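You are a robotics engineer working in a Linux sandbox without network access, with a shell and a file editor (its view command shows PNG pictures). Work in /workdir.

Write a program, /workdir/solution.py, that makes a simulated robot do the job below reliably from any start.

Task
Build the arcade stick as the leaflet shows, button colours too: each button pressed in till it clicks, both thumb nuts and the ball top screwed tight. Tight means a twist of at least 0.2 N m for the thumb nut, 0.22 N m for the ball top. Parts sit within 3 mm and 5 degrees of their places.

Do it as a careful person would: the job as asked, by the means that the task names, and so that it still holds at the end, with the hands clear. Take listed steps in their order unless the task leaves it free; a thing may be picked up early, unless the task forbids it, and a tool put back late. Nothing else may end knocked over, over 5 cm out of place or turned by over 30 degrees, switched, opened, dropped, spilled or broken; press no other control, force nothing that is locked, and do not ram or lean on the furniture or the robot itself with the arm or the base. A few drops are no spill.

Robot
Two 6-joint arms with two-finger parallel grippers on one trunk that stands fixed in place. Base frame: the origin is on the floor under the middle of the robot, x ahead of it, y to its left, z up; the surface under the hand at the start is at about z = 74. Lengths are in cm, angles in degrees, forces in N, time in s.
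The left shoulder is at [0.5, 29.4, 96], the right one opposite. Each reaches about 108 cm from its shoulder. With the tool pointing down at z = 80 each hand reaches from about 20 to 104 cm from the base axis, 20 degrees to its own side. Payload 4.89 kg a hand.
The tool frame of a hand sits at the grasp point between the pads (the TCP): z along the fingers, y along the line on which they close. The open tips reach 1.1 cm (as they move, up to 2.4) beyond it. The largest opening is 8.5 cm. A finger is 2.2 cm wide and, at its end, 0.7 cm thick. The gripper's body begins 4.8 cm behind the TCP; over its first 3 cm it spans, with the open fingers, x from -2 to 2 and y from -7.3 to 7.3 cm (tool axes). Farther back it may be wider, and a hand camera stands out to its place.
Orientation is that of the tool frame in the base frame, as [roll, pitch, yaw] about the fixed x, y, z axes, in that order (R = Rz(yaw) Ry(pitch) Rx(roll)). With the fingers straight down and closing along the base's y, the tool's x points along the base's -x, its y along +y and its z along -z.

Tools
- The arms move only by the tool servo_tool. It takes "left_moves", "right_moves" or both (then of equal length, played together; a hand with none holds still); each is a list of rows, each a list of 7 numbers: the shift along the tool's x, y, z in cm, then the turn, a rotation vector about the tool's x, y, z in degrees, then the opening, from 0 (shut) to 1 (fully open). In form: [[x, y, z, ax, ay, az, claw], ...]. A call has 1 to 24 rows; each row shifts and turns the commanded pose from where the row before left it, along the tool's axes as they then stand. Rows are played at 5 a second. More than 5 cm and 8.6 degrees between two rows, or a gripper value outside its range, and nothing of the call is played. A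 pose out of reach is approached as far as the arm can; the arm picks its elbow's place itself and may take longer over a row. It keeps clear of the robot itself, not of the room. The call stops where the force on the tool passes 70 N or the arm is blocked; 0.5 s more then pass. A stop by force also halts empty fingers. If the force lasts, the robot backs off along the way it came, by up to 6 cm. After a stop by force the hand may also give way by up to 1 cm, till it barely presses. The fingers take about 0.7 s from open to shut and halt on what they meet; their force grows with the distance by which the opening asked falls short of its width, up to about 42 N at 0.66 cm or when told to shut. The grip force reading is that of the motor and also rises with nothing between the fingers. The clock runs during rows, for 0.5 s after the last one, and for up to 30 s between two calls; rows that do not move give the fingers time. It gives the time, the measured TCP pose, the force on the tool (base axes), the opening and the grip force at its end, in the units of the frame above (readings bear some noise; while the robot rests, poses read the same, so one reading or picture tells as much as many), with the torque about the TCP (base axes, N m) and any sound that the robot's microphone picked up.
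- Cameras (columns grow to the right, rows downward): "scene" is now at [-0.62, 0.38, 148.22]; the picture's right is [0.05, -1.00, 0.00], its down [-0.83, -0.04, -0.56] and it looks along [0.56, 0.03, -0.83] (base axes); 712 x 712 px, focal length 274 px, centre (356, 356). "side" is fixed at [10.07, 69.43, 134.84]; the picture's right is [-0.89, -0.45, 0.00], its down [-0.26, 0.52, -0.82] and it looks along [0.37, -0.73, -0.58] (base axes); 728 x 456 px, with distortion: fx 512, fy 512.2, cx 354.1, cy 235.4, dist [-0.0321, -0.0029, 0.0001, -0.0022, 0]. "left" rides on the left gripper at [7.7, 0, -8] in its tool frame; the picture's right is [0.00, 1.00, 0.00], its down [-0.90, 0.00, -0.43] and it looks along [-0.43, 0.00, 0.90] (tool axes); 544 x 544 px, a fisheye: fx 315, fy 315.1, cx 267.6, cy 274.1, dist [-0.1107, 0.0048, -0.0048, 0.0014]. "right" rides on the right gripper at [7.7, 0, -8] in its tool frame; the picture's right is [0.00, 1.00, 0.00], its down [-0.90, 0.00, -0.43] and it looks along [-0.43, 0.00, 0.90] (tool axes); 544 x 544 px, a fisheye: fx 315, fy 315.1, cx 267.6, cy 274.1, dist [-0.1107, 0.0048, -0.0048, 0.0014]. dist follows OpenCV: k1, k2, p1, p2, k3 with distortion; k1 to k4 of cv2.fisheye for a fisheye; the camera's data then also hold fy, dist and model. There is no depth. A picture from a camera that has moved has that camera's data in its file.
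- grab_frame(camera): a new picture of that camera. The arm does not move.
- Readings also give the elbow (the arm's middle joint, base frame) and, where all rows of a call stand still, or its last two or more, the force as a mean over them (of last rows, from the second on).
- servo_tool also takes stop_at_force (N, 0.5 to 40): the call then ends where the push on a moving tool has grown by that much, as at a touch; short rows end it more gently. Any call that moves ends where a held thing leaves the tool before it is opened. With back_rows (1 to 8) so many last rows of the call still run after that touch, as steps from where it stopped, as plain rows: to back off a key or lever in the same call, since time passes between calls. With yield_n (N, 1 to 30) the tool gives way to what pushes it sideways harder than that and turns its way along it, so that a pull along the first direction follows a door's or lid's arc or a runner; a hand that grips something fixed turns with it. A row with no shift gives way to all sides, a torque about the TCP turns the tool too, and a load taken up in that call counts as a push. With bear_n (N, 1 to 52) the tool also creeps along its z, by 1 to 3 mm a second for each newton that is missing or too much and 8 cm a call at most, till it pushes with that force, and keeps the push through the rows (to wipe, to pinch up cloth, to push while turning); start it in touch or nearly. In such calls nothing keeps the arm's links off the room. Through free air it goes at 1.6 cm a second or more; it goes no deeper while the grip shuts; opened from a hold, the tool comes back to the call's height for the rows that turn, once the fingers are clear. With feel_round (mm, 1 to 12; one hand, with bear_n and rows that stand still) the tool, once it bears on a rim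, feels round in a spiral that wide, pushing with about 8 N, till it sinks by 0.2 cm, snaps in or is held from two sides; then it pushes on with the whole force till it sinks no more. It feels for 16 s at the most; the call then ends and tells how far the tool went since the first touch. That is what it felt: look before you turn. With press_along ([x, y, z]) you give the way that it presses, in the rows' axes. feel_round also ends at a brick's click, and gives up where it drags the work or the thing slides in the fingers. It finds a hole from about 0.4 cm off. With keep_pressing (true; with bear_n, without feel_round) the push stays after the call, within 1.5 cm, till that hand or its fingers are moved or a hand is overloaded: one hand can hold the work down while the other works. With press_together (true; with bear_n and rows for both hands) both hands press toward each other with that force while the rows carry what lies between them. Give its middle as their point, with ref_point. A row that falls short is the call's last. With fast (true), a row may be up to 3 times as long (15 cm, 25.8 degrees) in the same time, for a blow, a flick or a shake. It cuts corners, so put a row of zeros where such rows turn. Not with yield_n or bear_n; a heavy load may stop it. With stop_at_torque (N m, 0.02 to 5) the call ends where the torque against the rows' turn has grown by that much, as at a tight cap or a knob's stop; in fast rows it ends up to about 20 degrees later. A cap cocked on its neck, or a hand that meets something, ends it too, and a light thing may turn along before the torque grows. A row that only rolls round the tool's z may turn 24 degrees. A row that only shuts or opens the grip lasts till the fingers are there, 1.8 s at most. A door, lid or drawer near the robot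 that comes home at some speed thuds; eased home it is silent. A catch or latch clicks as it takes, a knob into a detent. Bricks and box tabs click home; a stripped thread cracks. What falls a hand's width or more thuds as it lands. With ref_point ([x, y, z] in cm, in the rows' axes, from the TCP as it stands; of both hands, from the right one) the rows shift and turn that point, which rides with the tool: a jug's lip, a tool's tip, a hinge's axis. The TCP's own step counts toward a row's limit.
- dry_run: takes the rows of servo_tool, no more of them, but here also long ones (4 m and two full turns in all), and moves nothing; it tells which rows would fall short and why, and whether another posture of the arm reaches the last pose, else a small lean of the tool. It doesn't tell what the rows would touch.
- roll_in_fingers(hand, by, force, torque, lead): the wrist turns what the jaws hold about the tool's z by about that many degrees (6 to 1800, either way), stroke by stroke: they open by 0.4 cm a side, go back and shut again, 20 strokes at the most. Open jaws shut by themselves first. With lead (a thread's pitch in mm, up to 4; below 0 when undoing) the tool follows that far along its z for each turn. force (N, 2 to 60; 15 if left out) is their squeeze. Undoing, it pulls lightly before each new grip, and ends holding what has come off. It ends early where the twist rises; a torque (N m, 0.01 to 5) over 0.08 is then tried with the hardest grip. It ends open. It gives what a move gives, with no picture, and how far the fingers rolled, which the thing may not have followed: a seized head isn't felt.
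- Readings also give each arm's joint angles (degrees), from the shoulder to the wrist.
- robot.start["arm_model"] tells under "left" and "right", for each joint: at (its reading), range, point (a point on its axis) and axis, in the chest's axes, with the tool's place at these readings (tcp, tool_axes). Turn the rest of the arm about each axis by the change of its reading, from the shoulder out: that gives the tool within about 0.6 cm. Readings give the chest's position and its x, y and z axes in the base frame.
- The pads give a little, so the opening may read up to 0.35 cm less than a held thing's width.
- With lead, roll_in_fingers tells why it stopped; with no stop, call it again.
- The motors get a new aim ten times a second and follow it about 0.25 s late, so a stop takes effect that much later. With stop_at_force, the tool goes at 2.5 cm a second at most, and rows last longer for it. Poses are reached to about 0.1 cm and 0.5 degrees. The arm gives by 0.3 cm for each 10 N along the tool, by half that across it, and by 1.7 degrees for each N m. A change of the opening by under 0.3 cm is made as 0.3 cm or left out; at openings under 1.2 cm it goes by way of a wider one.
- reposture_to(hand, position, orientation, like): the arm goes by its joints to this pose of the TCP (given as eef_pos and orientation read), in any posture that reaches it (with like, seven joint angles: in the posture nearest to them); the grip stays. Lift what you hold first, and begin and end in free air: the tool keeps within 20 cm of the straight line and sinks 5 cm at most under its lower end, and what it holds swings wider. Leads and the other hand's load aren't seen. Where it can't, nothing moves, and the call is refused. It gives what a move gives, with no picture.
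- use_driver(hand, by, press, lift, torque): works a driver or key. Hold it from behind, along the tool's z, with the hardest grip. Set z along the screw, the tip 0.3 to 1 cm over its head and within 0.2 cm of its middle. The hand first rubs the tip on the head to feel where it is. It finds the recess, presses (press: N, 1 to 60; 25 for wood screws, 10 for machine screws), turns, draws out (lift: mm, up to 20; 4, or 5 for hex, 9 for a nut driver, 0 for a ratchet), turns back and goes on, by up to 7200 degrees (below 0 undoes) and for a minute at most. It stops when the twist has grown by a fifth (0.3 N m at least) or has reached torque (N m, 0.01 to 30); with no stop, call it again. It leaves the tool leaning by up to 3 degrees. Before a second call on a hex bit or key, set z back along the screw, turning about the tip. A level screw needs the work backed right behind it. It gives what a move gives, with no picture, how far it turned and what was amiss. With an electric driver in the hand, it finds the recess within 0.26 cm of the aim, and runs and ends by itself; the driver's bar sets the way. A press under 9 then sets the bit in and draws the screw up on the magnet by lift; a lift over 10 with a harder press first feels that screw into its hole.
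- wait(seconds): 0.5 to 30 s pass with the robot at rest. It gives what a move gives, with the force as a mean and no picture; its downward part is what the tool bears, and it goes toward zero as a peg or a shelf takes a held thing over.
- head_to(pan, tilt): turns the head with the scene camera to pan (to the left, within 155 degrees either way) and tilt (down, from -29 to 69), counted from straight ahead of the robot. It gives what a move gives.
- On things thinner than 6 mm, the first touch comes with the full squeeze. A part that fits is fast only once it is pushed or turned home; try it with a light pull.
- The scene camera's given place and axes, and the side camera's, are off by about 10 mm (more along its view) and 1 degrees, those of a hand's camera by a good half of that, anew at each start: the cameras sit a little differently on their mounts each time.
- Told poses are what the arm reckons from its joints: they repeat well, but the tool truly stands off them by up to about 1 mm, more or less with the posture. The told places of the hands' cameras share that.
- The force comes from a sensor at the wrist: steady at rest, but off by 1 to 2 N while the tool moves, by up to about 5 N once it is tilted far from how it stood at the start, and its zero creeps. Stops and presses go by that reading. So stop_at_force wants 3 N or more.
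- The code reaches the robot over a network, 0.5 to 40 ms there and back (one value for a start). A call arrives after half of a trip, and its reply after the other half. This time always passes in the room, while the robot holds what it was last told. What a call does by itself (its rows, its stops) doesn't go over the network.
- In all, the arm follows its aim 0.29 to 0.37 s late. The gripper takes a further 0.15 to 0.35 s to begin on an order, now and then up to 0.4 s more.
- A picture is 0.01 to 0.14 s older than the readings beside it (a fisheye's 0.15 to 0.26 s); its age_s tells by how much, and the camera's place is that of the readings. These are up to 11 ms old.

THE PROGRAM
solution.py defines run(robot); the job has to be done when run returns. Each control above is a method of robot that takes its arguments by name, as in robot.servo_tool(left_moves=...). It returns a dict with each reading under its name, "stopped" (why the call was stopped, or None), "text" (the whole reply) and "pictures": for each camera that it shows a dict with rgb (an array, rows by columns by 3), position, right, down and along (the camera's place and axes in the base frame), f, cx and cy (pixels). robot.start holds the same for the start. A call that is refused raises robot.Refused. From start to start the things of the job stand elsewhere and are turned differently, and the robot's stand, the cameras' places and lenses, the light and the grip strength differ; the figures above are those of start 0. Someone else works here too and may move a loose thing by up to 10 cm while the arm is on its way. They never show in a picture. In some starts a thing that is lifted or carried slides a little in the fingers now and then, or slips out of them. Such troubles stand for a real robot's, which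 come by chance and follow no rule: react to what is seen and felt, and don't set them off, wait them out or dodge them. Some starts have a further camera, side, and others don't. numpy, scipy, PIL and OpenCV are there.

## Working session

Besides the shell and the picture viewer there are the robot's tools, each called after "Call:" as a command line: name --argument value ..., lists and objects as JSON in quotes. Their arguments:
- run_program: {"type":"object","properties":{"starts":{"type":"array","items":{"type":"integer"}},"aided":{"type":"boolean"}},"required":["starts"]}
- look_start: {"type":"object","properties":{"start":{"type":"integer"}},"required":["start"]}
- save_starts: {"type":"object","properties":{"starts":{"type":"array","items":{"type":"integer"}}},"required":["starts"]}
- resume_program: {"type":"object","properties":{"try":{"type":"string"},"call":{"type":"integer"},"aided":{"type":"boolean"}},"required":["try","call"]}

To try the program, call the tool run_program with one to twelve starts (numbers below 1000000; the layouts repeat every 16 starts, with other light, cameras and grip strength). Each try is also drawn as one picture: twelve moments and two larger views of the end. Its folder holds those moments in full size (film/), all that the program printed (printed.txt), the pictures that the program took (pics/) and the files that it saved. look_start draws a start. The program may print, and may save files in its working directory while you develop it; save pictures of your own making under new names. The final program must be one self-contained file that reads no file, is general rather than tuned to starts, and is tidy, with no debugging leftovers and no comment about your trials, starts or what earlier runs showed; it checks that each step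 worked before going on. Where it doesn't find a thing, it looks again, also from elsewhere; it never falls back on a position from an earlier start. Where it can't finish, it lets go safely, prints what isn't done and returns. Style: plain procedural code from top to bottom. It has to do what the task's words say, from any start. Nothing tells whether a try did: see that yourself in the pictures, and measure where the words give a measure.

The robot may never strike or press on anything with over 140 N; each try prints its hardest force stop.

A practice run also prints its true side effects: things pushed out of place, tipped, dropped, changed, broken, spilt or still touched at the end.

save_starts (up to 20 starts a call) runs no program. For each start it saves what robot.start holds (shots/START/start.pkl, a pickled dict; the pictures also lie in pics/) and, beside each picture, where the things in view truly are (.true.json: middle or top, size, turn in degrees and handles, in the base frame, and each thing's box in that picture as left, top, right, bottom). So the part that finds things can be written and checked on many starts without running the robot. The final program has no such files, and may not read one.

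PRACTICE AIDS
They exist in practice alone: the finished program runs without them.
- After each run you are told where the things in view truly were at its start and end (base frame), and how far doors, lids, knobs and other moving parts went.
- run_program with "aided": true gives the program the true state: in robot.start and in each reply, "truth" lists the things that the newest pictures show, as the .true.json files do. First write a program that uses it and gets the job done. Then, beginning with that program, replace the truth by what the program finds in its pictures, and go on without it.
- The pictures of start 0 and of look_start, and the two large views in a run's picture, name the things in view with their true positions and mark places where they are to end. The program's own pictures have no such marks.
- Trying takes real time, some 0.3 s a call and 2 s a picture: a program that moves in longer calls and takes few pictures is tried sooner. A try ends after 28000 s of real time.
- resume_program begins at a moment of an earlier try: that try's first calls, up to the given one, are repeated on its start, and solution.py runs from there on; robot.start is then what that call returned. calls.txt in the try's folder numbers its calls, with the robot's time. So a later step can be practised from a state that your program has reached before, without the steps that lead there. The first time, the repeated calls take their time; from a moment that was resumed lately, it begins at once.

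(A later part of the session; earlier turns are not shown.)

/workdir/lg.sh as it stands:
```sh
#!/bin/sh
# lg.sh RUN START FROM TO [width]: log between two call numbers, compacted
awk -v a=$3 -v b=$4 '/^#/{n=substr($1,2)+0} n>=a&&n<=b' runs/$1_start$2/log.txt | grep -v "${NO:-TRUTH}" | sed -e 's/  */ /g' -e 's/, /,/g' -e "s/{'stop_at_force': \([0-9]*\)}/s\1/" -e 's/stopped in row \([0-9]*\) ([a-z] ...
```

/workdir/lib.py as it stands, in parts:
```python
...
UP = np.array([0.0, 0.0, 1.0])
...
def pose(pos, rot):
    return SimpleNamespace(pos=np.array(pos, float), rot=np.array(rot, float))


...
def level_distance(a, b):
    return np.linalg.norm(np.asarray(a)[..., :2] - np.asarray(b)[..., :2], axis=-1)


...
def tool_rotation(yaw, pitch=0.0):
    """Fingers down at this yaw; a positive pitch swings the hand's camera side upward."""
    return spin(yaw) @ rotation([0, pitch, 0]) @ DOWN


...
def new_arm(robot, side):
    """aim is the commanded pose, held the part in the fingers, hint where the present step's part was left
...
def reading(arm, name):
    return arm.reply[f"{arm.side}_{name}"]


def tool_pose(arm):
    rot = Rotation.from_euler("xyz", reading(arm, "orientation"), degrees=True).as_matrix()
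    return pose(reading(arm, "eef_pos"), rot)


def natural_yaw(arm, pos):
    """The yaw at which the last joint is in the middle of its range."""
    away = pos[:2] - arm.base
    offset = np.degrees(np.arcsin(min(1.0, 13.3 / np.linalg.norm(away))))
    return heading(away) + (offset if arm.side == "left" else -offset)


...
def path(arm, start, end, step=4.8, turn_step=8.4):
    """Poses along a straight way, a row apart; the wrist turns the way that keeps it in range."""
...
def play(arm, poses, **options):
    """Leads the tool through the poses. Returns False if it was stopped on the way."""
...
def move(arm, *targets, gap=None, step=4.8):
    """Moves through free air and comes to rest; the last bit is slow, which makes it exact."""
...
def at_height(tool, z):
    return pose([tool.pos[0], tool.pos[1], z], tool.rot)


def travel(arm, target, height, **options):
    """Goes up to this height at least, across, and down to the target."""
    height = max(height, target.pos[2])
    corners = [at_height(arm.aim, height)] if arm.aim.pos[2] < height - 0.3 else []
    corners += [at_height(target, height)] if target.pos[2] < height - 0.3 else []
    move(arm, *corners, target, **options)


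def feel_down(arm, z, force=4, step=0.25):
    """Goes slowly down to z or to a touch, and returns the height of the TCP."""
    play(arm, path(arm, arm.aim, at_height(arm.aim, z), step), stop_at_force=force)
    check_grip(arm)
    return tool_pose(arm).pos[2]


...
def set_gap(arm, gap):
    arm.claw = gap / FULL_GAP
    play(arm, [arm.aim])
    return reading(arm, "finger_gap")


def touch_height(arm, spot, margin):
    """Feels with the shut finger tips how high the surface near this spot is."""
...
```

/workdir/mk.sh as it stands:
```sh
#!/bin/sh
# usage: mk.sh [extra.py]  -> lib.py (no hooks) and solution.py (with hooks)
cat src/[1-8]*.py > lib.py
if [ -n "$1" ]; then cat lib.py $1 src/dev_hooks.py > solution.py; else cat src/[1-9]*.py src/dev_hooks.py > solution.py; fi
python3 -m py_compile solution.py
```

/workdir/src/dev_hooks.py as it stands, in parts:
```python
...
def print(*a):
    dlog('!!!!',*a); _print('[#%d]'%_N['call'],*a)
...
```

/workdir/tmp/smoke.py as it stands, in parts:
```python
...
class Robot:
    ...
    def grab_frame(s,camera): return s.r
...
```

```bash
cd /workdir && for s in 163 173 176; do echo "== $s"; grep -v dry runs/032_start$s/log.txt | sed -n '/STEP mount_washer/,/STEP mount_ball/p' | grep -E "recognise|choose_grip|set_gap<grasp|dropping|!!!!|dust washer \[|fit_held" | sed -e 's/  */ /g' -e 's/, /,/g' -e 's/stopped in row.*//' -e "s/{'stop_at_force': \([0-9]*\)}/s\1/" -e 's/TRUTH.*\(dust washer [^;]*\).*/T \1/' | cut -c1-150 | head -30; done
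```

```text
== 163
 = recognise <find_round want black near [ 34. -26.5]: black washer [34.3,-26.52,75.6] rv[-0.0,0.0,0.0] sup 0.68 n100 tilt 0 1.7s
 = choose_grip <fetch_round [34.3,-26.52,77.56] rv[0.0,180.0,0.0] gap 5.2 room 1.50 cost 0.0 0.4s
#700 1311/2090 R set_gap<grasp<fetch_round [34.26,-26.49,77.63] [-179.9,0.0,-179.9] F [-1.3,-0.5,-0.3] Tz 0.01 g 3.81 21.2 
 T dust washer [34.2,-26.5,75.7] y-90 t1
#701 1314/2094 R dropping<move<travel [39.82,-7.02,87.25] [-179.7,0.0,179.6] F [-1.0,-0.6,0.2] Tz 0.0 g 4.8 0.0 
 T dust washer [38.5,-9.6,74.7] y-94 t0
!!!! DROP washer 9 22 [ 38.2 -12.6 87.2]
#702 1316/2095 R set_gap<dropping<move [39.83,-7.05,87.25] [-179.9,0.1,179.6] F [-0.9,-0.6,-0.1] Tz -0.01 g 0.0 18.0 
!!!! dust washer: the washer slipped out of the fingers
 = recognise <find_round want black near [39.9 -7.1]: None 1.2s
 = recognise <find_round want black near [37.8 -9.5]: black washer [38.45,-9.68,74.67] rv[0.0,-0.0,-0.0] sup 0.72 n106 tilt 0 1.8s
 = choose_grip <fetch_round [38.53,-9.48,76.86] rv[-136.7,-95.7,-24.1] gap 5.1 room 0.98 cost 0.0 0.4s
#722 1346/2142 R set_gap<grasp<fetch_round [38.52,-9.61,77.19] [-179.6,-20.1,70.1] F [-1.8,-3.5,8.6] Tz 0.02 g 3.63 21.0 
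 T dust washer [38.5,-9.6,74.7] y-95 t2
 T dust washer [38.2,-9.4,74.7] y-94 t0
!!!! dust washer: the washer slipped out of the fingers
 = recognise <find_round want black near [37.7 -9.3]: black washer [38.13,-9.52,74.74] rv[-0.0,-0.0,-0.0] sup 0.75 n111 tilt 0 1.4s
 = choose_grip <fetch_round [38.21,-9.32,76.86] rv[-136.7,-95.7,-24.1] gap 5.1 room 0.94 cost 0.0 0.3s
#740 1374/2179 R set_gap<grasp<fetch_round [38.05,-9.49,77.26] [-179.7,-19.8,70.0] F [-1.6,-0.4,0.1] Tz -0.06 g 0.0 11.8 
 T dust washer [38.1,-9.5,74.7] y-91 t0
!!!! dust washer: the fingers did not shut on the washer
 T dust washer [37.9,-9.6,74.7] y-92 t0
 = recognise <find_round want black near [37.3 -9.6]: black washer [37.88,-9.68,74.66] rv[-0.0,-0.0,-0.0] sup 0.78 n116 tilt 0 2.0s
 = choose_grip <fetch_round [37.77,-9.87,76.86] rv[81.0,-140.4,14.3] gap 5.1 room 0.58 cost 0.0 0.3s
#757 1401/2216 R set_gap<grasp<fetch_round [37.86,-9.76,77.15] [-180.0,-19.9,-119.9] F [-0.3,-0.1,7.1] Tz 0.03 g 3.63 21.5 
 T dust washer [37.9,-9.6,74.7] y-91 t0
 T dust washer [37.3,-9.3,74.7] y-88 t0
!!!! dust washer: the washer slipped out of the fingers
!!!! Not done: dust washer
== 173
 = recognise <find_round want black near [ 34. -21.5]: black washer [34.2,-21.43,75.75] rv[-0.0,0.0,0.0] sup 0.88 n130 tilt 0 1.8s
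 = choose_grip <fetch_round [34.2,-21.43,77.5] rv[15.7,-179.3,-0.0] gap 5.2 room 1.55 cost 0.0 0.4s
#839 1476/2259 R set_gap<grasp<fetch_round [34.2,-21.42,77.6] [-180.0,0.0,-169.8] F [-0.5,-0.5,-0.3] Tz 0.02 g 3.72 33.6 
 T dust washer [34.2,-21.4,75.7] y-90 t1
#840 1480/2267 R dropping<move<travel [45.37,17.63,87.13] [-179.6,0.0,-179.9] F [0.1,0.0,-0.3] Tz 0.02 g 4.73 0.1 
 T dust washer [44.2,12.8,80.7] y-99 t0
!!!! DROP washer 17 22 [44.6 14.8 87.2]
#841 1482/2268 R set_gap<dropping<move [45.38,17.62,87.13] [-179.6,0.0,-179.9] F [0.0,0.2,-0.8] Tz 0.02 g 0.0 27.5 
!!!! dust washer: the washer slipped out of the fingers
 = recognise <find_round want black near [45.4 17.6]: black small button [45.49,17.57,80.68] rv[-0.0,-0.0,-0.0] sup 0.30 n52 tilt 0 1.3s
 = recognise <find_round want black near [44.2 12.8]: black washer [44.19,12.84,80.61] rv[0.0,-0.0,-0.0] sup 0.77 n114 tilt 0 1.2s
 = choose_grip <fetch_round [44.19,12.84,82.44] rv[61.6,-169.1,-0.0] gap 5.2 room -0.09 cost 0.0 0.4s
#861 1504/2303 R set_gap<grasp<fetch_round [44.38,13.3,83.48] [179.1,0.7,-140.4] F [2.9,10.9,16.2] Tz -0.28 g 1.12 34.3 
 T dust washer [43.5,14.0,80.8] y-79 t33
!!!! dust washer: the fingers did not shut on the washer
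 T dust washer [43.8,14.0,80.3] y-74 t18
 = recognise <find_round want black near [43.6 13.8]: black washer [43.75,13.97,80.34] rv[-11.9,15.4,101.3] sup 0.70 n103 tilt 17 1.3s
 = choose_grip <stand_up [43.76,14.51,82.86] rv[65.7,-158.5,23.4] gap 5.2 room 0.76 cost 0.8 0.5s
#877 1526/2332 R set_gap<grasp<stand_up [43.8,14.55,82.84] [-168.2,-12.3,-136.2] F [-1.2,-1.1,0.1] Tz 0.08 g 0.0 24.5 
!!!! dust washer: the fingers did not shut on the washer
 = recognise <find_round want black near [43.7 13.8]: black washer [43.76,14.0,80.35] rv[-11.9,15.7,101.2] sup 0.75 n111 tilt 17 1.2s
 = choose_grip <stand_up [43.78,14.54,82.86] rv[65.6,-158.3,23.6] gap 5.2 room 0.77 cost 0.8 0.5s
#893 1547/2355 R set_gap<grasp<stand_up [43.8,14.59,82.85] [-168.2,-12.3,-136.4] F [0.0,-1.5,0.1] Tz 0.04 g 0.0 26.3 
!!!! dust washer: the fingers did not shut on the washer
!!!! Not done: dust washer
== 176
 = recognise <find_round want black near [ 44. -26.4]: black washer [44.22,-26.46,75.78] rv[-0.0,0.0,0.0] sup 0.93 n137 tilt 0 2.0s
 = choose_grip <fetch_round [44.22,-26.46,77.56] rv[0.0,180.0,0.0] gap 5.2 room 1.41 cost 0.0 0.2s
#2172 3076/4709 R set_gap<grasp<fetch_round [44.19,-26.43,77.52] [179.9,-0.1,-179.9] F [0.7,-1.1,2.1] Tz 0.0 g 3.81 38.8 
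 T dust washer [44.2,-26.4,75.7] y-90 t2
#2173 3080/4714 R dropping<move<travel [53.81,7.0,87.04] [-179.9,-0.2,179.6] F [-0.3,-1.8,1.7] Tz -0.01 g 4.83 0.1 
 T dust washer [52.3,0.3,80.2] y-72 t14
!!!! DROP washer 14 22 [52.3 1.4 87.2]
#2174 3082/4716 R set_gap<dropping<move [53.8,6.98,87.04] [180.0,-0.1,179.6] F [-0.2,-2.1,1.8] Tz 0.0 g 0.0 31.6 
!!!! dust washer: the washer slipped out of the fingers
 = recognise <find_round want black near [53.8 7. ]: None 1.2s
 = recognise <find_round want black near [61.7 4.1]: black small button [61.56,3.77,81.1] rv[-71.7,134.4,21.8] sup 0.62 n71 tilt 149 1.2s
 = recognise <find_round want black near [52.5 0.1]: black washer [52.27,0.26,80.29] rv[15.6,4.5,-103.2] sup 0.71 n105 tilt 14 1.0s
 = choose_grip <stand_up [52.01,-0.1,82.42] rv[-83.5,144.6,8.5] gap 5.2 room 1.05 cost 0.3 0.3s
#2198 3112/4759 R set_gap<grasp<stand_up [51.94,-0.12,82.64] [-178.5,14.1,-119.7] F [-1.8,-3.1,9.0] Tz 0.11 g 0.0 28.8 
 T dust washer [52.1,0.5,80.2] y-73 t14
!!!! dust washer: the fingers did not shut on the washer
 T dust washer [52.1,0.5,80.2] y-72 t14
 = recognise <find_round want black near [51.8 0.6]: black washer [52.08,0.5,80.26] rv[16.2,12.9,-152.0] sup 0.71 n105 tilt 15 1.4s
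 = choose_grip <stand_up [51.79,0.13,82.48] rv[-82.9,143.6,8.2] gap 5.2 room 0.89 cost 0.4 0.4s
#2214 3134/4784 R set_gap<grasp<stand_up [51.97,-0.31,83.15] [-176.5,15.2,-120.3] F [3.6,-15.2,16.4] Tz -0.23 g 0.84 38.8 
 T dust washer [52.9,-0.1,80.6] y-94 t59
!!!! dust washer: the fingers did not shut on the washer
 T dust washer [53.3,-0.6,79.8] y-90 t33
 = recognise <find_round want black near [52.9 -0.6]: None 1.1s
 = recognise <find_round want black near [57. -0.7]: None 1.1s
 = recognise <find_round want black near [61.4 0.8]: None 1.7s
 = recognise <find_round want black near [37.5 1.4]: None 1.8s
 = recognise <find_round want black near [51.3 -8.6]: None 1.8s
 = recognise <find_round want black near [ 33.7 -19.2]: None 1.5s
 = recognise <find_round want black near [53. -0.7]: None 1.2s
```

```bash
cd /workdir && cp -r src src_bak21 && ls tmp/*.py | tr '\n' ' '; grep -l -i washer tmp/*.py; cat > tmp/t_drag.py <<'E'
def run(robot):
    arm=new_arm(robot,'right'); T={}
    def upd(r):
        for t in r.get('truth') or []: T.setdefault(t['name'],[]); T[t['name']].append(t)
    def now(name,near):
        r=robot.grab_frame(camera='right'); c=[t for t in r['truth'] if name in t['name']]
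        return min(c,key=lambda t:level_distance(t['centre'],near)) if c else None
    S=robot.start['truth']
    def drag(name,toph,force,way):
        t=[t for t in S if name in t['name']][0]
        p=np.array(t['centre']);
        travel(arm,pose([p[0],p[1],88],tool_rotation(natural_yaw(arm,p))),88,gap=0)
        t=now(name,p) or t; p=np.array(t['centre'])
        h=touch_height(arm,p+toph*UP,1.0)
        play(arm,path(arm,arm.aim,pose(arm.aim.pos+3*np.array(way),arm.aim.rot),0.3),bear_n=force)
        arm.aim=pose(tool_pose(arm).pos,arm.aim.rot)
        move(arm,at_height(arm.aim,88))
        u=now(name,p)
        print(name,force,p,t['tilt'],'->',u and (u['centre'],u['tilt']))
    drag('blue',1.4,2,[1,0,0]); drag('green',1.4,4,[0,1,0]); drag('nut',0.7,3,[1,0,0]); drag('white',1.3,3,[1,0,0]) if any('white' in t['name'] for t in S) else 0
    # washer
    t=[t for t in S if 'washer' in t['name']][0]; p=np.array(t['centre'])
    def go(p,rot,z,gap):
        travel(arm,pose([p[0],p[1],z+3],rot),z+3,gap=gap); feel_down(arm,z,5,0.5)
    travel(arm,pose([p[0],p[1],88],tool_rotation(0)),88,gap=5.2)
    go(p,tool_rotation(0),p[2]+1.85,5.2); set_gap(arm,0)
    spot=np.array([33.0,12.0,74.7])
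    others=np.array([t['centre'] for t in S]); 
    cands=[np.array([x,y,74.7]) for x in (32,34,36,38) for y in range(-20,10,2)]
    spot=max(cands,key=lambda c:level_distance(others,c).min()); print('spot',spot,level_distance(others,spot).min())
    travel(arm,pose([spot[0],spot[1],79],tool_rotation(0)),86); feel_down(arm,76.5,3,0.2); set_gap(arm,5.2); move(arm,at_height(arm.aim,84))
    for pitch,dx,dz,mode in [(20,-1.05,-.35,0),(20,-1.05,-.35,0),(0,0,-.2,0),(0,0,-.2,1),(10,-.9,-.25,0),(10,-.9,-.25,1),(20,-1.05,-.35,1),(20,-.9,-.35,1),(20,-1.2,-.35,1),(35,-1.05,-.35,1),(45,-1.05,-.35,1),(5,-.8,-.25,1),(20,-1.05,-.1,2),(10,-.9,-.1,2),(0,0,-.1,2)]:
        u=now('washer',spot)
        if u is None: print('lost'); break
        p=np.array(u['centre']); rot=tool_rotation(0,pitch)
        tool=pose(p-rot@[dx,0,2.25]+dz*UP,rot)
        move(arm,at_height(tool,tool.pos[2]+2.5),gap=4.5 if mode else 5.1)
        z=feel_down(arm,tool.pos[2],5,0.5 if not mode else 0.2)
        if mode==2: set_gap(arm,3.55); g=reading(arm,'finger_gap')
        else: g=set_gap(arm,0)
        F=reading(arm,'contact_force'); a=tool_pose(arm).pos-tool.pos
        play(arm,path(arm,arm.aim,at_height(arm.aim,arm.aim.pos[2]+2),0.4)); 
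        if mode==2: set_gap(arm,0)
        play(arm,[arm.aim]*5)
        g2=reading(arm,'finger_gap'); v=now('washer',p)
        print(pitch,dx,dz,mode,'z%.2f'%(z-tool.pos[2]),a.round(2),'g',g,F,'->',g2,v and (np.array(v['centre'])-p).round(1),v and v['tilt'])
        if g2>3: feel_down(arm,tool.pos[2],3,0.2)
        set_gap(arm,5.1); move(arm,at_height(arm.aim,83))
E
./mk.sh tmp/t_drag.py && echo ok
```

```text
tmp/all.py tmp/b0.py tmp/bl.py tmp/bl2.py tmp/bl3.py tmp/bl4.py tmp/cal0.py tmp/cls.py tmp/cls2.py tmp/e1.py tmp/e2.py tmp/e3.py tmp/e4.py tmp/f1.py tmp/f2.py tmp/f3.py tmp/f4.py tmp/f5.py tmp/g1.py tmp/g2.py tmp/g3.py tmp/h.py tmp/h1.py tmp/h2.py tmp/h3.py tmp/h4.py tmp/h5.py tmp/hem.py tmp/inject.py tmp/l1.py tmp/lay.py tmp/leaf.py tmp/mont.py tmp/n1.py tmp/n2.py tmp/n3.py tmp/n4.py tmp/odd.py tmp/plan1.py tmp/plan2.py tmp/plan3.py tmp/prof.py tmp/resume.py tmp/s114.py tmp/s116.py tmp/sc.py tmp/sc2.py tmp/sc3.py tmp/sc4.py tmp/sh.py tmp/smoke.py tmp/smoke2.py tmp/st.py tmp/st2.py tmp/stack.py tmp/t1.py tmp/t2.py tmp/t3.py tmp/t4.py tmp/t5.py tmp/t6.py tmp/t7.py tmp/t8.py tmp/tc.py tmp/tc2.py tmp/td.py tmp/tf.py tmp/tg.py tmp/th.py tmp/tr.py tmp/x_dry.py tmp/xw.py tmp/all.py
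tmp/cls.py
tmp/e4.py
tmp/lay.py
tmp/leaf.py
tmp/plan2.py
tmp/plan3.py
tmp/prof.py
tmp/resume.py
tmp/s114.py
tmp/s116.py
tmp/t3.py
tmp/th.py
tmp/xw.py
ok
```

Call:
run_program --starts '[14]' --aided true

```text
start 14: the program ran to its end; ended at 251 s after 183 calls; force stops 0; side effects: none; picture: runs/033_start14/film.png
truly, at the start (base frame, cm): encoder board middle [35.0, 8.5, 75.2], turned -90.0 degrees; lever unit middle [35.0, 19.5, 78.6], turned -90.0 degrees; top panel middle [46.5, 35.5, 76.6], turned 0.0 degrees; shaft sleeve middle [30.2, -14.8, 76.2], turned 129.0 degrees; dust washer middle [39.2, -21.5, 75.7], turned -90.0 degrees; thumb nut middle [39.5, 8.7, 75.3], turned -7.0 degrees; thumb nut middle [28.0, 7.8, 75.1], turned 56.0 degrees; ball top middle [29.5, -1.5, 76.3], turned 68.0 degrees; blue arcade button middle [51.6, -15.0, 76.0], turned -90.0 degrees; blue arcade button middle [30.2, -24.5, 76.0], turned 125.0 degrees; red arcade button middle [57.6, -6.0, 76.0], turned 2.0 degrees; red arcade button middle [57.5, -14.1, 76.0], turned 12.0 degrees; yellow arcade button middle [56.2, -29.3, 76.0], turned -26.0 degrees; yellow arcade button middle [39.4, -2.7, 76.0], turned -34.0 degrees; green arcade button middle [51.6, -21.5, 76.0], turned -90.0 degrees; green arcade button middle [38.2, -8.7, 76.0], turned 85.0 degrees
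truly, at the end (base frame, cm): encoder board middle [35.0, 11.7, 75.2], turned -91.0 degrees; lever unit middle [35.3, 22.7, 78.6], turned -91.0 degrees; top panel middle [47.2, 38.4, 76.6], turned -1.0 degrees; shaft sleeve middle [29.7, -11.5, 76.2], turned 128.0 degrees; dust washer middle [31.4, -2.7, 74.7], turned -72.0 degrees; thumb nut middle [39.5, 11.8, 75.3], turned -13.0 degrees; thumb nut middle [27.8, 8.9, 75.0], turned 76.0 degrees; ball top middle [29.1, 2.6, 76.3], turned 76.0 degrees; blue arcade button middle [53.4, -13.2, 76.2], turned -102.0 degrees; blue arcade button middle [29.5, -21.2, 76.0], turned 123.0 degrees; red arcade button middle [57.3, -3.3, 76.0], turned 1.0 degrees; red arcade button middle [57.0, -11.4, 76.0], turned 10.0 degrees; yellow arcade button middle [55.4, -26.6, 76.0], turned -27.0 degrees; yellow arcade button middle [39.2, 0.4, 76.0], turned -35.0 degrees; green arcade button middle [50.7, -16.2, 76.2], turned -122.0 degrees; green arcade button middle [37.8, -5.6, 76.0], turned 84.0 degrees
[#9] blue 2 [ 51.6 -15.   76. ] 0 -> ([53.9, -16.1, 76.2], 82)
[#18] green 4 [ 51.6 -21.5  76. ] 0 -> ([51.4, -19.0, 76.2], 82)
[#28] nut 3 [39.5  8.7 75.3] 0 -> ([39.5, 8.8, 75.3], 0)
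[#33] spot [32.  -8.  74.7] 6.2393909959226015
[#44] 20 -1.05 -0.35 0 z-0.02 [ 0.02  0.   -0.02] g 0.0 [-0.6, 0.0, 0.5] -> 0.0 [-0.1  1.3 -1.3] 0
[#53] 20 -1.05 -0.35 0 z0.11 [0.15 0.14 0.42] g 0.0 [-0.9, -0.5, 5.0] -> 0.0 [0.  0.1 0. ] 0
[#62] 0 0 -0.2 0 z0.04 [ 0.01 -0.83  0.46] g 0.79 [-1.8, -29.0, 16.1] -> 0.79 [-0.3  1.6  0.8] 2
[#71] 0 0 -0.2 1 z0.68 [ 0.01 -0.46  0.94] g 0.65 [-1.6, -17.6, 9.3] -> 0.0 [-0.1  1.6  0. ] 0
[#80] 10 -0.9 -0.25 0 z0.97 [0.05 0.01 0.98] g 0.0 [-0.3, -0.2, -0.1] -> 0.0 [0. 0. 0.] 0
[#89] 10 -0.9 -0.25 1 z0.10 [-0.   -0.01  0.21] g 3.6 [0.3, -1.8, 9.3] -> 3.6 [-0.1  0.   1.8] 1
[#99] 20 -1.05 -0.35 1 z0.19 [0.11 0.06 0.35] g 3.6 [-0.9, 1.0, 5.1] -> 3.6 [0.  0.  1.9] 0
[#109] 20 -0.9 -0.35 1 z0.23 [0.09 0.03 0.36] g 3.6 [-0.9, -0.7, 4.1] -> 3.6 [0.  0.  1.9] 0
[#119] 20 -1.2 -0.35 1 z0.14 [-0.    0.05  0.25] g 3.6 [-0.5, -0.5, 3.9] -> 3.6 [0. 0. 2.] 1
[#129] 35 -1.05 -0.35 1 z0.21 [0.02 0.02 0.3 ] g 3.6 [-1.4, -0.8, 3.7] -> 3.6 [0.  0.  1.9] 0
[#139] 45 -1.05 -0.35 1 z0.38 [ 0.08 -0.01  0.5 ] g 0.0 [-1.4, -0.6, 4.9] -> 0.0 [0.  0.4 0. ] 0
[#148] 5 -0.8 -0.25 1 z0.12 [ 0.11 -0.02  0.22] g 3.6 [-0.6, -0.1, 3.1] -> 3.6 [0.  0.  1.9] 1
[#159] 20 -1.05 -0.1 2 z0.04 [-0.03  0.03  0.06] g 3.6 [-0.6, -0.1, 1.3] -> 3.6 [0.  0.  1.9] 0
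[#170] 10 -0.9 -0.1 2 z-0.01 [-0.    0.03  0.08] g 3.6 [-0.5, 0.1, 3.3] -> 3.6 [0.  0.  1.9] 0
[#181] 0 0 -0.1 2 z1.11 [0.04 0.05 1.16] g 3.55 [-0.5, -1.3, 2.2] -> 0.0 [0. 0. 0.] 0
[#183] cpu 2 s, real 474 s
```

```bash
cd /workdir; grep -h "choose_grip <fetch_round\|choose_grip <stand_up" runs/01[56]_*/log.txt runs/02[6789]_*/log.txt | sed 's/.*room \([-0-9.]*\) .*/\1/' | sort -n | awk '{a[NR]=$1} END{print NR; for(i=1;i<=25;i++) printf "%s ", a[i]; print ""}'; grep -c "finger met" runs/01[56]_*/log.txt runs/02[6789]_*/log.txt | grep -v ":0"; grep -c "did not shut" runs/01[56]_*/log.txt runs/02[6789]_*/log.txt | grep -v ":0" | wc -l; ./lg.sh 033 14 84 100 200 | grep -v dry; ./lg.sh 032 163 719 724 200 | grep -v dry
```

```text
1215
-0.70 -0.66 -0.66 -0.65 -0.61 -0.59 -0.53 -0.53 -0.39 -0.38 -0.35 -0.27 -0.26 -0.26 -0.25 0.05 0.10 0.13 0.15 0.17 0.19 0.20 0.25 0.26 0.26 
runs/015_start76/log.txt:5
runs/015_start78/log.txt:1
runs/016_start80/log.txt:1
runs/027_start130/log.txt:1
18
#84 106 R move [31.0,-3.29,79.29] [179.9,-9.9,179.9] g 4.51 0.1 
#85 109 R feel_down s5 [31.0,-3.26,76.92] [-180.0,-9.8,179.9] F [-0.7,-0.1,4.9] Tz 0.02 g 4.51 0.3 
#86 110 R set_gap [31.0,-3.31,77.03] [-180.0,-9.5,179.8] F [0.3,-1.8,9.3] g 3.6 35.7 
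#87 112 R [30.9,-3.28,78.77] [180.0,-9.7,179.9] Tz -0.02 g 3.6 35.1 
#88 113 R [30.91,-3.28,78.77] [180.0,-9.7,179.9] Tz -0.02 g 3.6 35.9 
!!!! 10 -0.9 -0.25 1 z0.10 [-0. -0.01 0.21] g 3.6 [0.3,-1.8,9.3] -> 3.6 [-0.1 0. 1.8] 1
#90 116 R feel_down s3 [30.9,-3.26,77.06] [180.0,-9.7,179.9] g 3.6 35.8 TOUCH10
#91 118 R set_gap [30.9,-3.27,77.06] [180.0,-9.7,179.9] Tz 0.02 g 5.08 0.1 
#92 119 R move [30.88,-3.33,82.95] [179.9,-10.0,179.9] g 5.08 0.0 
#94 120 R move [31.23,-3.18,79.38] [-180.0,-19.7,179.9] g 4.49 0.0 
#95 124 R feel_down s5 [31.26,-3.13,77.01] [-180.0,-19.7,179.9] g 4.49 0.0 TOUCH13
#96 125 R set_gap [31.29,-3.14,77.17] [180.0,-20.1,179.9] F [-0.9,1.0,5.1] Tz -0.03 g 3.6 38.4 
#97 127 R [31.24,-3.21,79.01] [180.0,-20.1,179.9] Tz -0.02 g 3.6 38.1 
#98 128 R [31.25,-3.2,79.01] [180.0,-20.1,179.9] g 3.6 38.7 
!!!! 20 -1.05 -0.35 1 z0.19 [0.11 0.06 0.35] g 3.6 [-0.9,1.0,5.1] -> 3.6 [0. 0. 1.9] 0
#100 131 R feel_down s3 [31.28,-3.17,77.15] [180.0,-20.1,179.9] g 3.6 38.5 TOUCH11
#720 1339 R move<travel<grasp [38.5,-9.56,85.68] [-179.9,-20.1,69.9] g 5.13 0.0 
#721 1343 R feel_down<grasp<fetch_round s5 [38.54,-9.54,76.94] [-179.9,-20.1,70.0] g 5.13 0.1 
#722 1346 R set_gap<grasp<fetch_round [38.52,-9.61,77.19] [-179.6,-20.1,70.1] F [-1.8,-3.5,8.6] Tz 0.02 g 3.63 21.0 
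#723 1347 R move<travel<carry [38.46,-9.54,82.05] [179.8,-20.0,70.2] Tz -0.07 g 0.0 14.9 stopped in row 3 (right hand): the held thing left the tool; the commanded pose is now the measured one
!!!! dust washer: the washer slipped out of the fingers
#724 1348 R set_gap<release<recover [38.46,-9.53,82.06] [179.8,-20.0,70.2] Tz -0.05 g 0.81 0.1 
```

```bash
cd /workdir && python3 devlib.py runs/032_start163 2 1.0 60,130,484,480 $(grep -v dry runs/032_start163/log.txt | awk '/^#/{n=substr($1,2)+0} n>=710&&n<=736' | grep -o "pic [0-9]*" | cut -d' ' -f2 | tail -2); ls runs/033_start14/film | head -20; cat tmp/xw.py | head -40
```

```text
00_0s.png
01_18s.png
02_36s.png
03_54s.png
04_71s.png
05_86s.png
06_110s.png
07_131s.png
08_155s.png
09_184s.png
10_221s.png
11_251s.png
def run(robot):
    arm = SimpleNamespace(robot=robot, side='right', base=np.array([6,-42.]), reply=robot.start, claw=5.25/8.5, held=None, popped=False, mount=np.zeros(6), tray=74.6)
    arm.aim=tool_pose(arm)
    def where():
        r=robot.grab_frame(camera='right'); t=[t for t in r['truth'] if 'washer' in t['name']]
        return t[0] if t else None
    rng=np.random.default_rng(0)
    move(arm,pose([*arm.aim.pos[:2],82],arm.aim.rot))
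    t=where(); c=np.array(t['centre'])
    for pitch,dz,g0,cx in [(28,0.35,5.1,-.9),(28,0.35,4.4,-1.1),(20,0.35,5.1,-.9),(20,0.35,4.4,-1.0),(20,0.35,5.1,-1.1),(12,0.35,4.4,-1.0),(40,0.35,4.4,-1.1)]:
      res=[]
      for rep in range(5):
        rot=tool_rotation(-150,pitch)
        p=c-rot@[cx,0,2.25]+[*rng.normal(0,.1,2),0]
        p[2]=74.6+2.22*np.cos(np.radians(pitch))+1.12*np.sin(np.radians(pitch))
        move(arm,pose(p+2*UP,rot),gap=g0)
        z=feel_down(arm,p[2]-dz,5,0.5); f0=reading(arm,'contact_force')[2]
        g=set_gap(arm,0); f1=reading(arm,'contact_force')[2]; st=arm.reply['stopped']
        play(arm,path(arm,arm.aim,at_height(arm.aim,z+6),3)+[at_height(arm.aim,z+6)]*3); g2=reading(arm,'finger_gap')
        if g2>3: t=where(); tl=t['tilt']; move(arm,at_height(arm.aim,z+0.3))
        else: tl=None
        set_gap(arm,5.2); move(arm,at_height(arm.aim,81))
        t=where(); c=np.array(t['centre'])
        res.append('%s f%.0f/%.0f t%s%s'%('OK' if g2>3 else 'sl' if g>3 else '--',f0,f1,tl,' 70N' if st and '70' in st else ''))
      print(pitch,dz,g0,cx,res)
```

```bash
cd /workdir && grep "choose_grip <fetch_round\|choose_grip <stand_up" runs/01[56]_*/log.txt runs/02[6789]_*/log.txt | grep "room -" | sed -e 's/  */ /g' -e 's/rv\[[^]]*\]//' | cut -c6-120
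cat > tmp/t_wash.py <<'E'
def run(robot):
    arm=new_arm(robot,'right')
    def now(name,near):
        r=robot.grab_frame(camera='right'); c=[t for t in r['truth'] if name in t['name']]
        return min(c,key=lambda t:level_distance(t['centre'],near)) if c else None
    S=robot.start['truth']; rng=np.random.default_rng(0)
    t=[t for t in S if 'washer' in t['name']][0]; p=np.array(t['centre'])
    travel(arm,pose([p[0],p[1],88],tool_rotation(0)),88,gap=5.2)
    p=np.array(now('washer',p)['centre'])
    move(arm,pose([p[0],p[1],81],tool_rotation(0))); feel_down(arm,p[2]+1.85,5,0.5); set_gap(arm,0)
    others=np.array([t['centre'] for t in S])
    cands=sorted([np.array([x,y,74.7]) for x in (30,32,34,36) for y in range(-20,14,2)],key=lambda c:-level_distance(others,c).min())
    seen=[]
    for spot in cands:
        if any(level_distance(spot,s)<4 for s in seen): continue
        seen.append(spot)
        travel(arm,pose([spot[0],spot[1],81],tool_rotation(0)),84); z=feel_down(arm,76.5,3,0.3)
        if z<77.3: break
    print('spot',spot,z)
    set_gap(arm,5.2); move(arm,at_height(arm.aim,82))
    for pitch,g0,dz,slow in [(20,5.1,-.35,0),(20,5.1,-.35,1),(20,4.5,-.2,0),(10,4.5,-.2,0),(30,4.5,-.2,0),(20,4.5,-.35,1),(10,5.1,-.25,1)]:
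      res=[]
      for rep in range(4):
        u=now('washer',spot)
        if u is None or u['tilt']>5 or level_distance(u['centre'],spot)>2.5: print('lost',u,res); return
        p=np.array(u['centre'])+[*rng.normal(0,.08,2),0]; rot=tool_rotation(0,pitch)
        tool=pose(p-rot@[-1.05,0,2.25]+dz*UP,rot)
        move(arm,at_height(tool,tool.pos[2]+2),gap=g0)
        z=feel_down(arm,tool.pos[2],5,0.5)
        g=set_gap(arm,0); F=reading(arm,'contact_force'); gf=reading(arm,'finger_force')
        top=at_height(arm.aim,arm.aim.pos[2]+4); mid=at_height(arm.aim,arm.aim.pos[2]+0.9)
        play(arm,(path(arm,arm.aim,mid,0.3)+path(arm,mid,top,3) if slow else path(arm,arm.aim,top,3))+[top]*3)
        g2=reading(arm,'finger_gap')
        res.append('%s F%.0f/%.0f'%('OK' if g2>3 else 'sl' if g>3 else '--',F[2],F[1]))
        if g2>3: move(arm,at_height(arm.aim,z+0.3))
        set_gap(arm,5.1); move(arm,at_height(arm.aim,81))
      print(pitch,g0,dz,slow,gf,res)
E
./mk.sh tmp/t_wash.py && echo ok
```

```text
015_start66/log.txt: = choose_grip <stand_up [32.91, -6.46, 77.12]  gap 4.0 room -0.65 cost 0.0 0.3s
015_start66/log.txt: = choose_grip <stand_up [68.93, -28.13, 77.31]  gap 4.8 room -0.26 cost 1.0 0.1s
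016_start81/log.txt: = choose_grip <fetch_round [40.6, -5.95, 77.51]  gap 4.0 room -0.25 cost 0.0 0.7s
016_start82/log.txt: = choose_grip <stand_up [32.81, -6.39, 76.94]  gap 4.0 room -0.70 cost 0.0 0.4s
016_start82/log.txt: = choose_grip <stand_up [68.93, -27.93, 77.17]  gap 4.8 room -0.39 cost 1.0 0.1s
026_start120/log.txt: = choose_grip <stand_up [58.22, -0.03, 76.56]  gap 2.7 room -0.53 cost 1.1 0.2s
026_start122/log.txt: = choose_grip <stand_up [20.78, -3.38, 77.1]  gap 4.0 room -0.38 cost 0.3 2.0s
026_start129/log.txt: = choose_grip <fetch_round [40.54, -5.91, 77.4]  gap 4.0 room -0.26 cost 0.0 1.0s
028_start130/log.txt: = choose_grip <stand_up [32.83, -6.32, 77.11]  gap 4.0 room -0.66 cost 0.3 0.4s
028_start130/log.txt: = choose_grip <stand_up [68.85, -27.96, 77.25]  gap 4.8 room -0.35 cost 1.0 0.2s
028_start136/log.txt: = choose_grip <stand_up [58.15, -0.02, 76.5]  gap 2.7 room -0.53 cost 1.2 0.1s
028_start145/log.txt: = choose_grip <fetch_round [40.54, -5.91, 77.4]  gap 4.0 room -0.27 cost 0.0 0.6s
028_start146/log.txt: = choose_grip <stand_up [32.85, -6.36, 77.16]  gap 4.0 room -0.59 cost 0.3 0.4s
029_start156/log.txt: = choose_grip <stand_up [32.82, -7.57, 77.12]  gap 4.0 room -0.66 cost 0.3 0.4s
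029_start162/log.txt: = choose_grip <stand_up [32.82, -6.41, 77.08]  gap 4.0 room -0.61 cost 0.3 0.5s
ok
```

Call:
run_program --starts '[163]' --aided true

```text
start 163: the program ran to its end; ended at 188 s after 150 calls; force stops 0; side effects: none; picture: runs/034_start163/film.png
truly, at the start (base frame, cm): encoder board middle [30.0, 3.5, 75.2], turned -90.0 degrees; lever unit middle [25.9, 14.8, 78.6], turned -172.0 degrees; top panel middle [41.5, 30.5, 76.6], turned 0.0 degrees; shaft sleeve middle [23.7, 1.8, 76.2], turned 135.0 degrees; dust washer middle [34.2, -26.5, 75.7], turned -90.0 degrees; thumb nut middle [29.7, -7.7, 75.3], turned -89.0 degrees; thumb nut middle [34.9, 1.9, 75.3], turned 10.0 degrees; ball top middle [24.6, -13.4, 76.3], turned -144.0 degrees; blue arcade button middle [40.1, -20.1, 76.0], turned -9.0 degrees; blue arcade button middle [28.3, -29.6, 76.0], turned 6.0 degrees; red arcade button middle [52.8, -13.5, 76.0], turned -90.0 degrees; red arcade button middle [24.5, -4.2, 76.0], turned -89.0 degrees; yellow arcade button middle [60.0, -26.7, 75.4], turned 12.0 degrees; yellow arcade button middle [40.4, -13.5, 76.0], turned -90.0 degrees; green arcade button middle [46.9, -23.0, 76.0], turned -130.0 degrees; green arcade button middle [52.8, -20.0, 76.0], turned -90.0 degrees
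truly, at the end (base frame, cm): encoder board middle [30.0, 3.5, 75.2], turned -90.0 degrees; lever unit middle [25.9, 14.8, 78.6], turned -172.0 degrees; top panel middle [41.5, 30.5, 76.6], turned 0.0 degrees; shaft sleeve middle [23.7, 1.8, 76.2], turned 135.0 degrees; dust washer middle [36.5, 11.6, 74.7], turned -90.0 degrees; thumb nut middle [29.7, -7.7, 75.3], turned -89.0 degrees; thumb nut middle [34.9, 1.9, 75.3], turned 10.0 degrees; ball top middle [24.7, -13.4, 76.3], turned -144.0 degrees; blue arcade button middle [40.2, -20.1, 76.0], turned -9.0 degrees; blue arcade button middle [28.4, -29.6, 76.0], turned 6.0 degrees; red arcade button middle [52.8, -13.5, 76.0], turned -90.0 degrees; red arcade button middle [24.5, -4.2, 76.0], turned -89.0 degrees; yellow arcade button middle [60.0, -26.7, 75.4], turned 12.0 degrees; yellow arcade button middle [40.4, -13.5, 76.0], turned -90.0 degrees; green arcade button middle [46.9, -23.0, 76.0], turned -130.0 degrees; green arcade button middle [52.8, -20.0, 76.0], turned -90.0 degrees
[#7] spot [36.  12.  74.7] 76.92
[#37] 20 5.1 -0.35 0 18.3 ['-- F3/-1', '-- F4/1', '-- F3/-1', '-- F1/0']
[#65] 20 5.1 -0.35 1 11.9 ['-- F0/0', '-- F0/-0', '-- F1/-0', '-- F6/1']
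[#93] 20 4.5 -0.2 0 12.2 ['-- F0/0', '-- F4/-0', '-- F1/0', '-- F5/-1']
[#121] 10 4.5 -0.2 0 19.8 ['-- F8/0', '-- F8/-2', '-- F6/-0', 'sl F4/-2']
[#150] CRASH RuntimeError('the hand did not get to its place')
[#150] cpu 1 s, real 302 s
```

```bash
cd /workdir && NO=XX ./lg.sh 034 163 8 24 210 | grep -v dry | sed 's/TRUTH.*\(dust washer [^;]*\).*/T \1/'; echo ...; NO=XX ./lg.sh 034 163 94 150 170 | grep -v dry | sed 's/TRUTH.*\(dust washer [^;]*\).*/T \1/' | grep -E "feel_down|set_gap.* g [03]|T dust" | head -30; ls runs/034_start163/pics | tail -5
```

```text
#8 17 R set_gap [35.95,12.02,76.92] y179 g 5.19 0.0 
 T dust washer [36.0,12.1,74.7] y-90 t0
#9 19 R move [36.0,12.01,81.98] y179 g 5.19 0.0 
#11 21 R move [35.8,12.12,78.89] [-179.8,-19.9,180.0] Tz 0.03 g 5.19 0.0 
#12 22 R feel_down s5 [35.71,12.14,77.22] [-179.8,-19.8,180.0] g 5.19 0.0 TOUCH5
#13 24 R set_gap [35.72,12.1,77.32] [-179.8,-19.9,180.0] F [-2.7,-0.6,2.8] g 0.0 16.8 
 T dust washer [36.0,12.0,74.7] y-90 t0
#14 26 R [35.74,12.1,81.25] [-179.9,-20.1,-180.0] Tz 0.03 g 0.0 15.9 
#15 28 R set_gap [35.74,12.1,81.25] [-179.9,-20.0,180.0] Tz 0.05 g 5.16 0.1 
#16 29 R move [35.85,12.09,81.06] [-179.9,-20.1,180.0] Tz 0.02 g 5.16 0.0 
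#18 30 R move [35.77,12.04,78.79] [-179.9,-20.1,180.0] Tz 0.07 g 5.16 0.1 
#19 32 R feel_down s5 [35.69,12.04,77.19] [-179.9,-20.0,180.0] Tz 0.02 g 5.16 0.1 TOUCH4
#20 33 R set_gap [35.82,12.07,77.42] [-180.0,-19.6,179.9] F [-1.9,0.7,4.0] g 0.0 17.7 
 T dust washer [36.2,11.4,74.7] y-91 t0
#21 35 R [35.75,11.99,81.23] [-179.9,-19.8,179.9] Tz 0.04 g 0.0 17.2 
#22 37 R set_gap [35.75,12.0,81.23] [-179.9,-19.8,179.9] Tz 0.03 g 5.16 0.0 
#23 38 R move [35.73,11.98,81.04] [-179.9,-19.8,179.9] Tz 0.07 g 5.16 0.1 
...
#96 126 R feel_down s5 [35.72,11.5,76.97] [-179.8,-9.8,179.9] g 4.53 0.1 
#97 128 R set_gap [35.81,11.58,77.2] [179.8,-10.0,179.9] F [-0.2,0.2,8.4] g 0.0 12.1 
 T dust washer [36.3,11.6,74.7] y-91 t0
 T dust washer [36.2,11.6,74.7] y-91 t0
#103 135 R feel_down s5 [35.45,11.56,76.98] [-180.0,-10.1,179.9] Tz 0.05 g 4.47 0.1 TOUCH5
#104 136 R set_gap [35.49,11.59,77.28] [179.9,-9.9,179.8] F [-1.2,-1.7,7.7] g 0.0 12.9 
 T dust washer [36.4,11.6,74.7] y-91 t0
#110 143 R feel_down s5 [35.59,11.6,76.97] [180.0,-10.0,179.8] g 4.47 0.1 
#111 144 R set_gap [35.65,11.63,77.26] [180.0,-9.7,179.8] F [-0.5,-0.3,5.8] Tz 0.02 g 0.0 12.3 
 T dust washer [36.5,11.6,74.7] y-90 t0
#117 151 R feel_down s5 [35.79,11.61,76.99] [-180.0,-9.8,179.8] Tz 0.03 g 4.47 0.0 
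#118 153 R set_gap [35.81,11.61,77.08] [180.0,-9.6,179.8] F [-0.7,-1.7,3.6] g 3.81 19.8 
#124 159 R feel_down s5 [36.62,11.63,79.0] [-180.0,-29.6,179.8] Tz 0.11 g 4.56 0.0 TOUCH2
#125 161 R set_gap [36.65,11.65,79.05] [180.0,-29.8,179.8] F [-3.0,0.3,1.6] Tz 0.09 g 0.0 12.1 
#131 167 R feel_down s5 [36.66,11.65,78.99] [180.0,-29.9,179.7] F [-3.2,0.1,0.2] Tz 0.13 g 4.47 0.1 TOUCH3
#132 169 R set_gap [36.7,11.65,79.1] [180.0,-29.8,179.7] Tz 0.09 g 0.0 16.8 
#138 175 R feel_down s5 [36.55,11.63,78.87] [180.0,-29.8,179.7] F [-2.4,0.0,-0.4] Tz 0.07 g 4.44 0.1 TOUCH2
#139 177 R set_gap [36.65,11.65,78.99] [179.9,-30.0,179.7] F [-4.2,0.7,3.0] Tz 0.12 g 0.0 12.2 
#145 182 R feel_down s5 [36.69,11.71,79.07] [-180.0,-30.0,179.7] F [-3.6,1.1,0.2] Tz 0.08 g 4.53 0.2 TOUCH2
#146 184 R set_gap [36.72,11.68,79.16] [-180.0,-29.9,179.7] F [-2.6,0.7,2.0] Tz 0.09 g 0.0 11.7 
155_right.png
163_right.json
163_right.png
170_right.json
170_right.png
```

View /workdir/runs/034_start163/film/03_52s.png

```text
The path /workdir/runs/034_start163/film/03_52s.png does not exist. Please provide a valid path.
```

```bash
cd /workdir && python3 - <<'E'
s=open('tmp/t_wash.py').read()
a=s.index("    others=np.array");
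s=s[:a]+'''    spot=np.array([33.5,10,74.7])
    travel(arm,pose([spot[0],spot[1],81],tool_rotation(0)),86); z=feel_down(arm,76.5,3,0.3)
    set_gap(arm,5.2); move(arm,at_height(arm.aim,86)); move(arm,pose(arm.aim.pos,tool_rotation(180)))
    for pitch,g0,dz,shut,dx in [(20,5.1,-.35,0,-1.05),(20,4.4,-.35,3.6,-1.05),(20,4.4,-.7,3.6,-1.05),(20,4.4,-.7,0,-1.05),(3,4.4,-.5,3.6,-.5),(10,4.4,-.6,3.6,-.9),(20,4.4,-.5,3.6,-.8),(30,4.4,-.5,3.6,-1.05)]:
      res=[]
      for rep in range(3):
        u=now('washer',spot)
        if u is None or u['tilt']>5 or level_distance(u['centre'],spot)>2.5: print('lost',u,res); return
        p=np.array(u['centre'])+[*rng.normal(0,.06,2),0]; rot=tool_rotation(180,pitch)
        tool=pose(p-rot@[dx,0,2.25]+dz*UP,rot); tool.pos[2]=74.7+2.25*np.cos(np.radians(pitch))+1.05*np.sin(np.radians(pitch))+dz
        move(arm,at_height(tool,tool.pos[2]+2),gap=g0)
        play(arm,path(arm,arm.aim,tool,0.5)); F0=reading(arm,'contact_force')
        g=set_gap(arm,shut); F=reading(arm,'contact_force'); gf=reading(arm,'finger_force')
        top=at_height(arm.aim,arm.aim.pos[2]+4); mid=at_height(arm.aim,arm.aim.pos[2]+0.9)
        play(arm,path(arm,arm.aim,top,3)+[top]*3); set_gap(arm,0)
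        g2=reading(arm,'finger_gap')
        res.append('%s F%.0f,%.0f g%.2f/%.0f'%('OK' if g2>3 else 'no',F0[2],F[2],g,gf))
        if g2>3: move(arm,at_height(arm.aim,tool.pos[2]-dz+0.1))
        set_gap(arm,5.1); move(arm,at_height(arm.aim,81))
      print(pitch,g0,dz,shut,res)
'''
open('tmp/t_wash.py','w').write(s)
E
./mk.sh tmp/t_wash.py && echo ok
```

```text
ok
```

Call:
run_program --starts '[163]' --aided true

```text
start 163: the program ran to its end; ended at 270 s after 210 calls; force stops 0; side effects: none; picture: runs/035_start163/film.png
truly, at the start (base frame, cm): encoder board middle [30.0, 3.5, 75.2], turned -90.0 degrees; lever unit middle [25.9, 14.8, 78.6], turned -172.0 degrees; top panel middle [41.5, 30.5, 76.6], turned 0.0 degrees; shaft sleeve middle [23.7, 1.8, 76.2], turned 135.0 degrees; dust washer middle [34.2, -26.5, 75.7], turned -90.0 degrees; thumb nut middle [29.7, -7.7, 75.3], turned -89.0 degrees; thumb nut middle [34.9, 1.9, 75.3], turned 10.0 degrees; ball top middle [24.6, -13.4, 76.3], turned -144.0 degrees; blue arcade button middle [40.1, -20.1, 76.0], turned -9.0 degrees; blue arcade button middle [28.3, -29.6, 76.0], turned 6.0 degrees; red arcade button middle [52.8, -13.5, 76.0], turned -90.0 degrees; red arcade button middle [24.5, -4.2, 76.0], turned -89.0 degrees; yellow arcade button middle [60.0, -26.7, 75.4], turned 12.0 degrees; yellow arcade button middle [40.4, -13.5, 76.0], turned -90.0 degrees; green arcade button middle [46.9, -23.0, 76.0], turned -130.0 degrees; green arcade button middle [52.8, -20.0, 76.0], turned -90.0 degrees
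truly, at the end (base frame, cm): encoder board middle [30.0, 3.5, 75.2], turned -90.0 degrees; lever unit middle [25.9, 14.8, 78.6], turned -172.0 degrees; top panel middle [41.5, 30.5, 76.6], turned 0.0 degrees; shaft sleeve middle [23.7, 1.8, 76.2], turned 135.0 degrees; dust washer middle [34.8, 11.8, 74.7], turned -73.0 degrees; thumb nut middle [29.7, -7.7, 75.3], turned -89.0 degrees; thumb nut middle [34.9, 1.9, 75.3], turned 10.0 degrees; ball top middle [24.6, -13.4, 76.3], turned -144.0 degrees; blue arcade button middle [40.1, -20.1, 76.0], turned -9.0 degrees; blue arcade button middle [28.3, -29.6, 76.0], turned 6.0 degrees; red arcade button middle [52.8, -13.5, 76.0], turned -90.0 degrees; red arcade button middle [24.5, -4.2, 76.0], turned -89.0 degrees; yellow arcade button middle [60.0, -26.7, 75.4], turned 12.0 degrees; yellow arcade button middle [40.4, -13.5, 76.0], turned -90.0 degrees; green arcade button middle [46.9, -23.0, 76.0], turned -130.0 degrees; green arcade button middle [52.8, -20.0, 76.0], turned -90.0 degrees
[#34] 20 5.1 -0.35 0 ['no F4,9 g3.63/21', 'no F3,8 g3.72/22', 'no F3,7 g3.63/21']
[#60] 20 4.4 -0.35 3.6 ['no F5,9 g3.63/0', 'OK F6,9 g3.63/4', 'OK F6,8 g3.63/4']
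[#85] 20 4.4 -0.7 3.6 ['OK F14,18 g3.84/7', 'no F15,17 g3.87/8', 'no F15,17 g3.81/4']
[#109] 20 4.4 -0.7 0 ['no F15,17 g3.69/22', 'no F13,16 g3.63/22', 'no F15,16 g3.63/21']
[#133] 3 4.4 -0.5 3.6 ['no F10,12 g3.63/4', 'no F8,11 g3.60/3', 'no F10,12 g3.75/6']
[#159] 10 4.4 -0.6 3.6 ['OK F15,14 g3.63/2', 'no F13,16 g3.60/16', 'OK F12,15 g3.75/5']
[#185] 20 4.4 -0.5 3.6 ['no F9,12 g3.69/2', 'OK F9,11 g3.87/5', 'OK F8,2 g3.60/2']
[#210] 30 4.4 -0.5 3.6 ['no F10,3 g3.60/0', 'OK F10,12 g3.63/1', 'no F8,9 g3.69/0']
[#210] cpu 2 s, real 478 s
```

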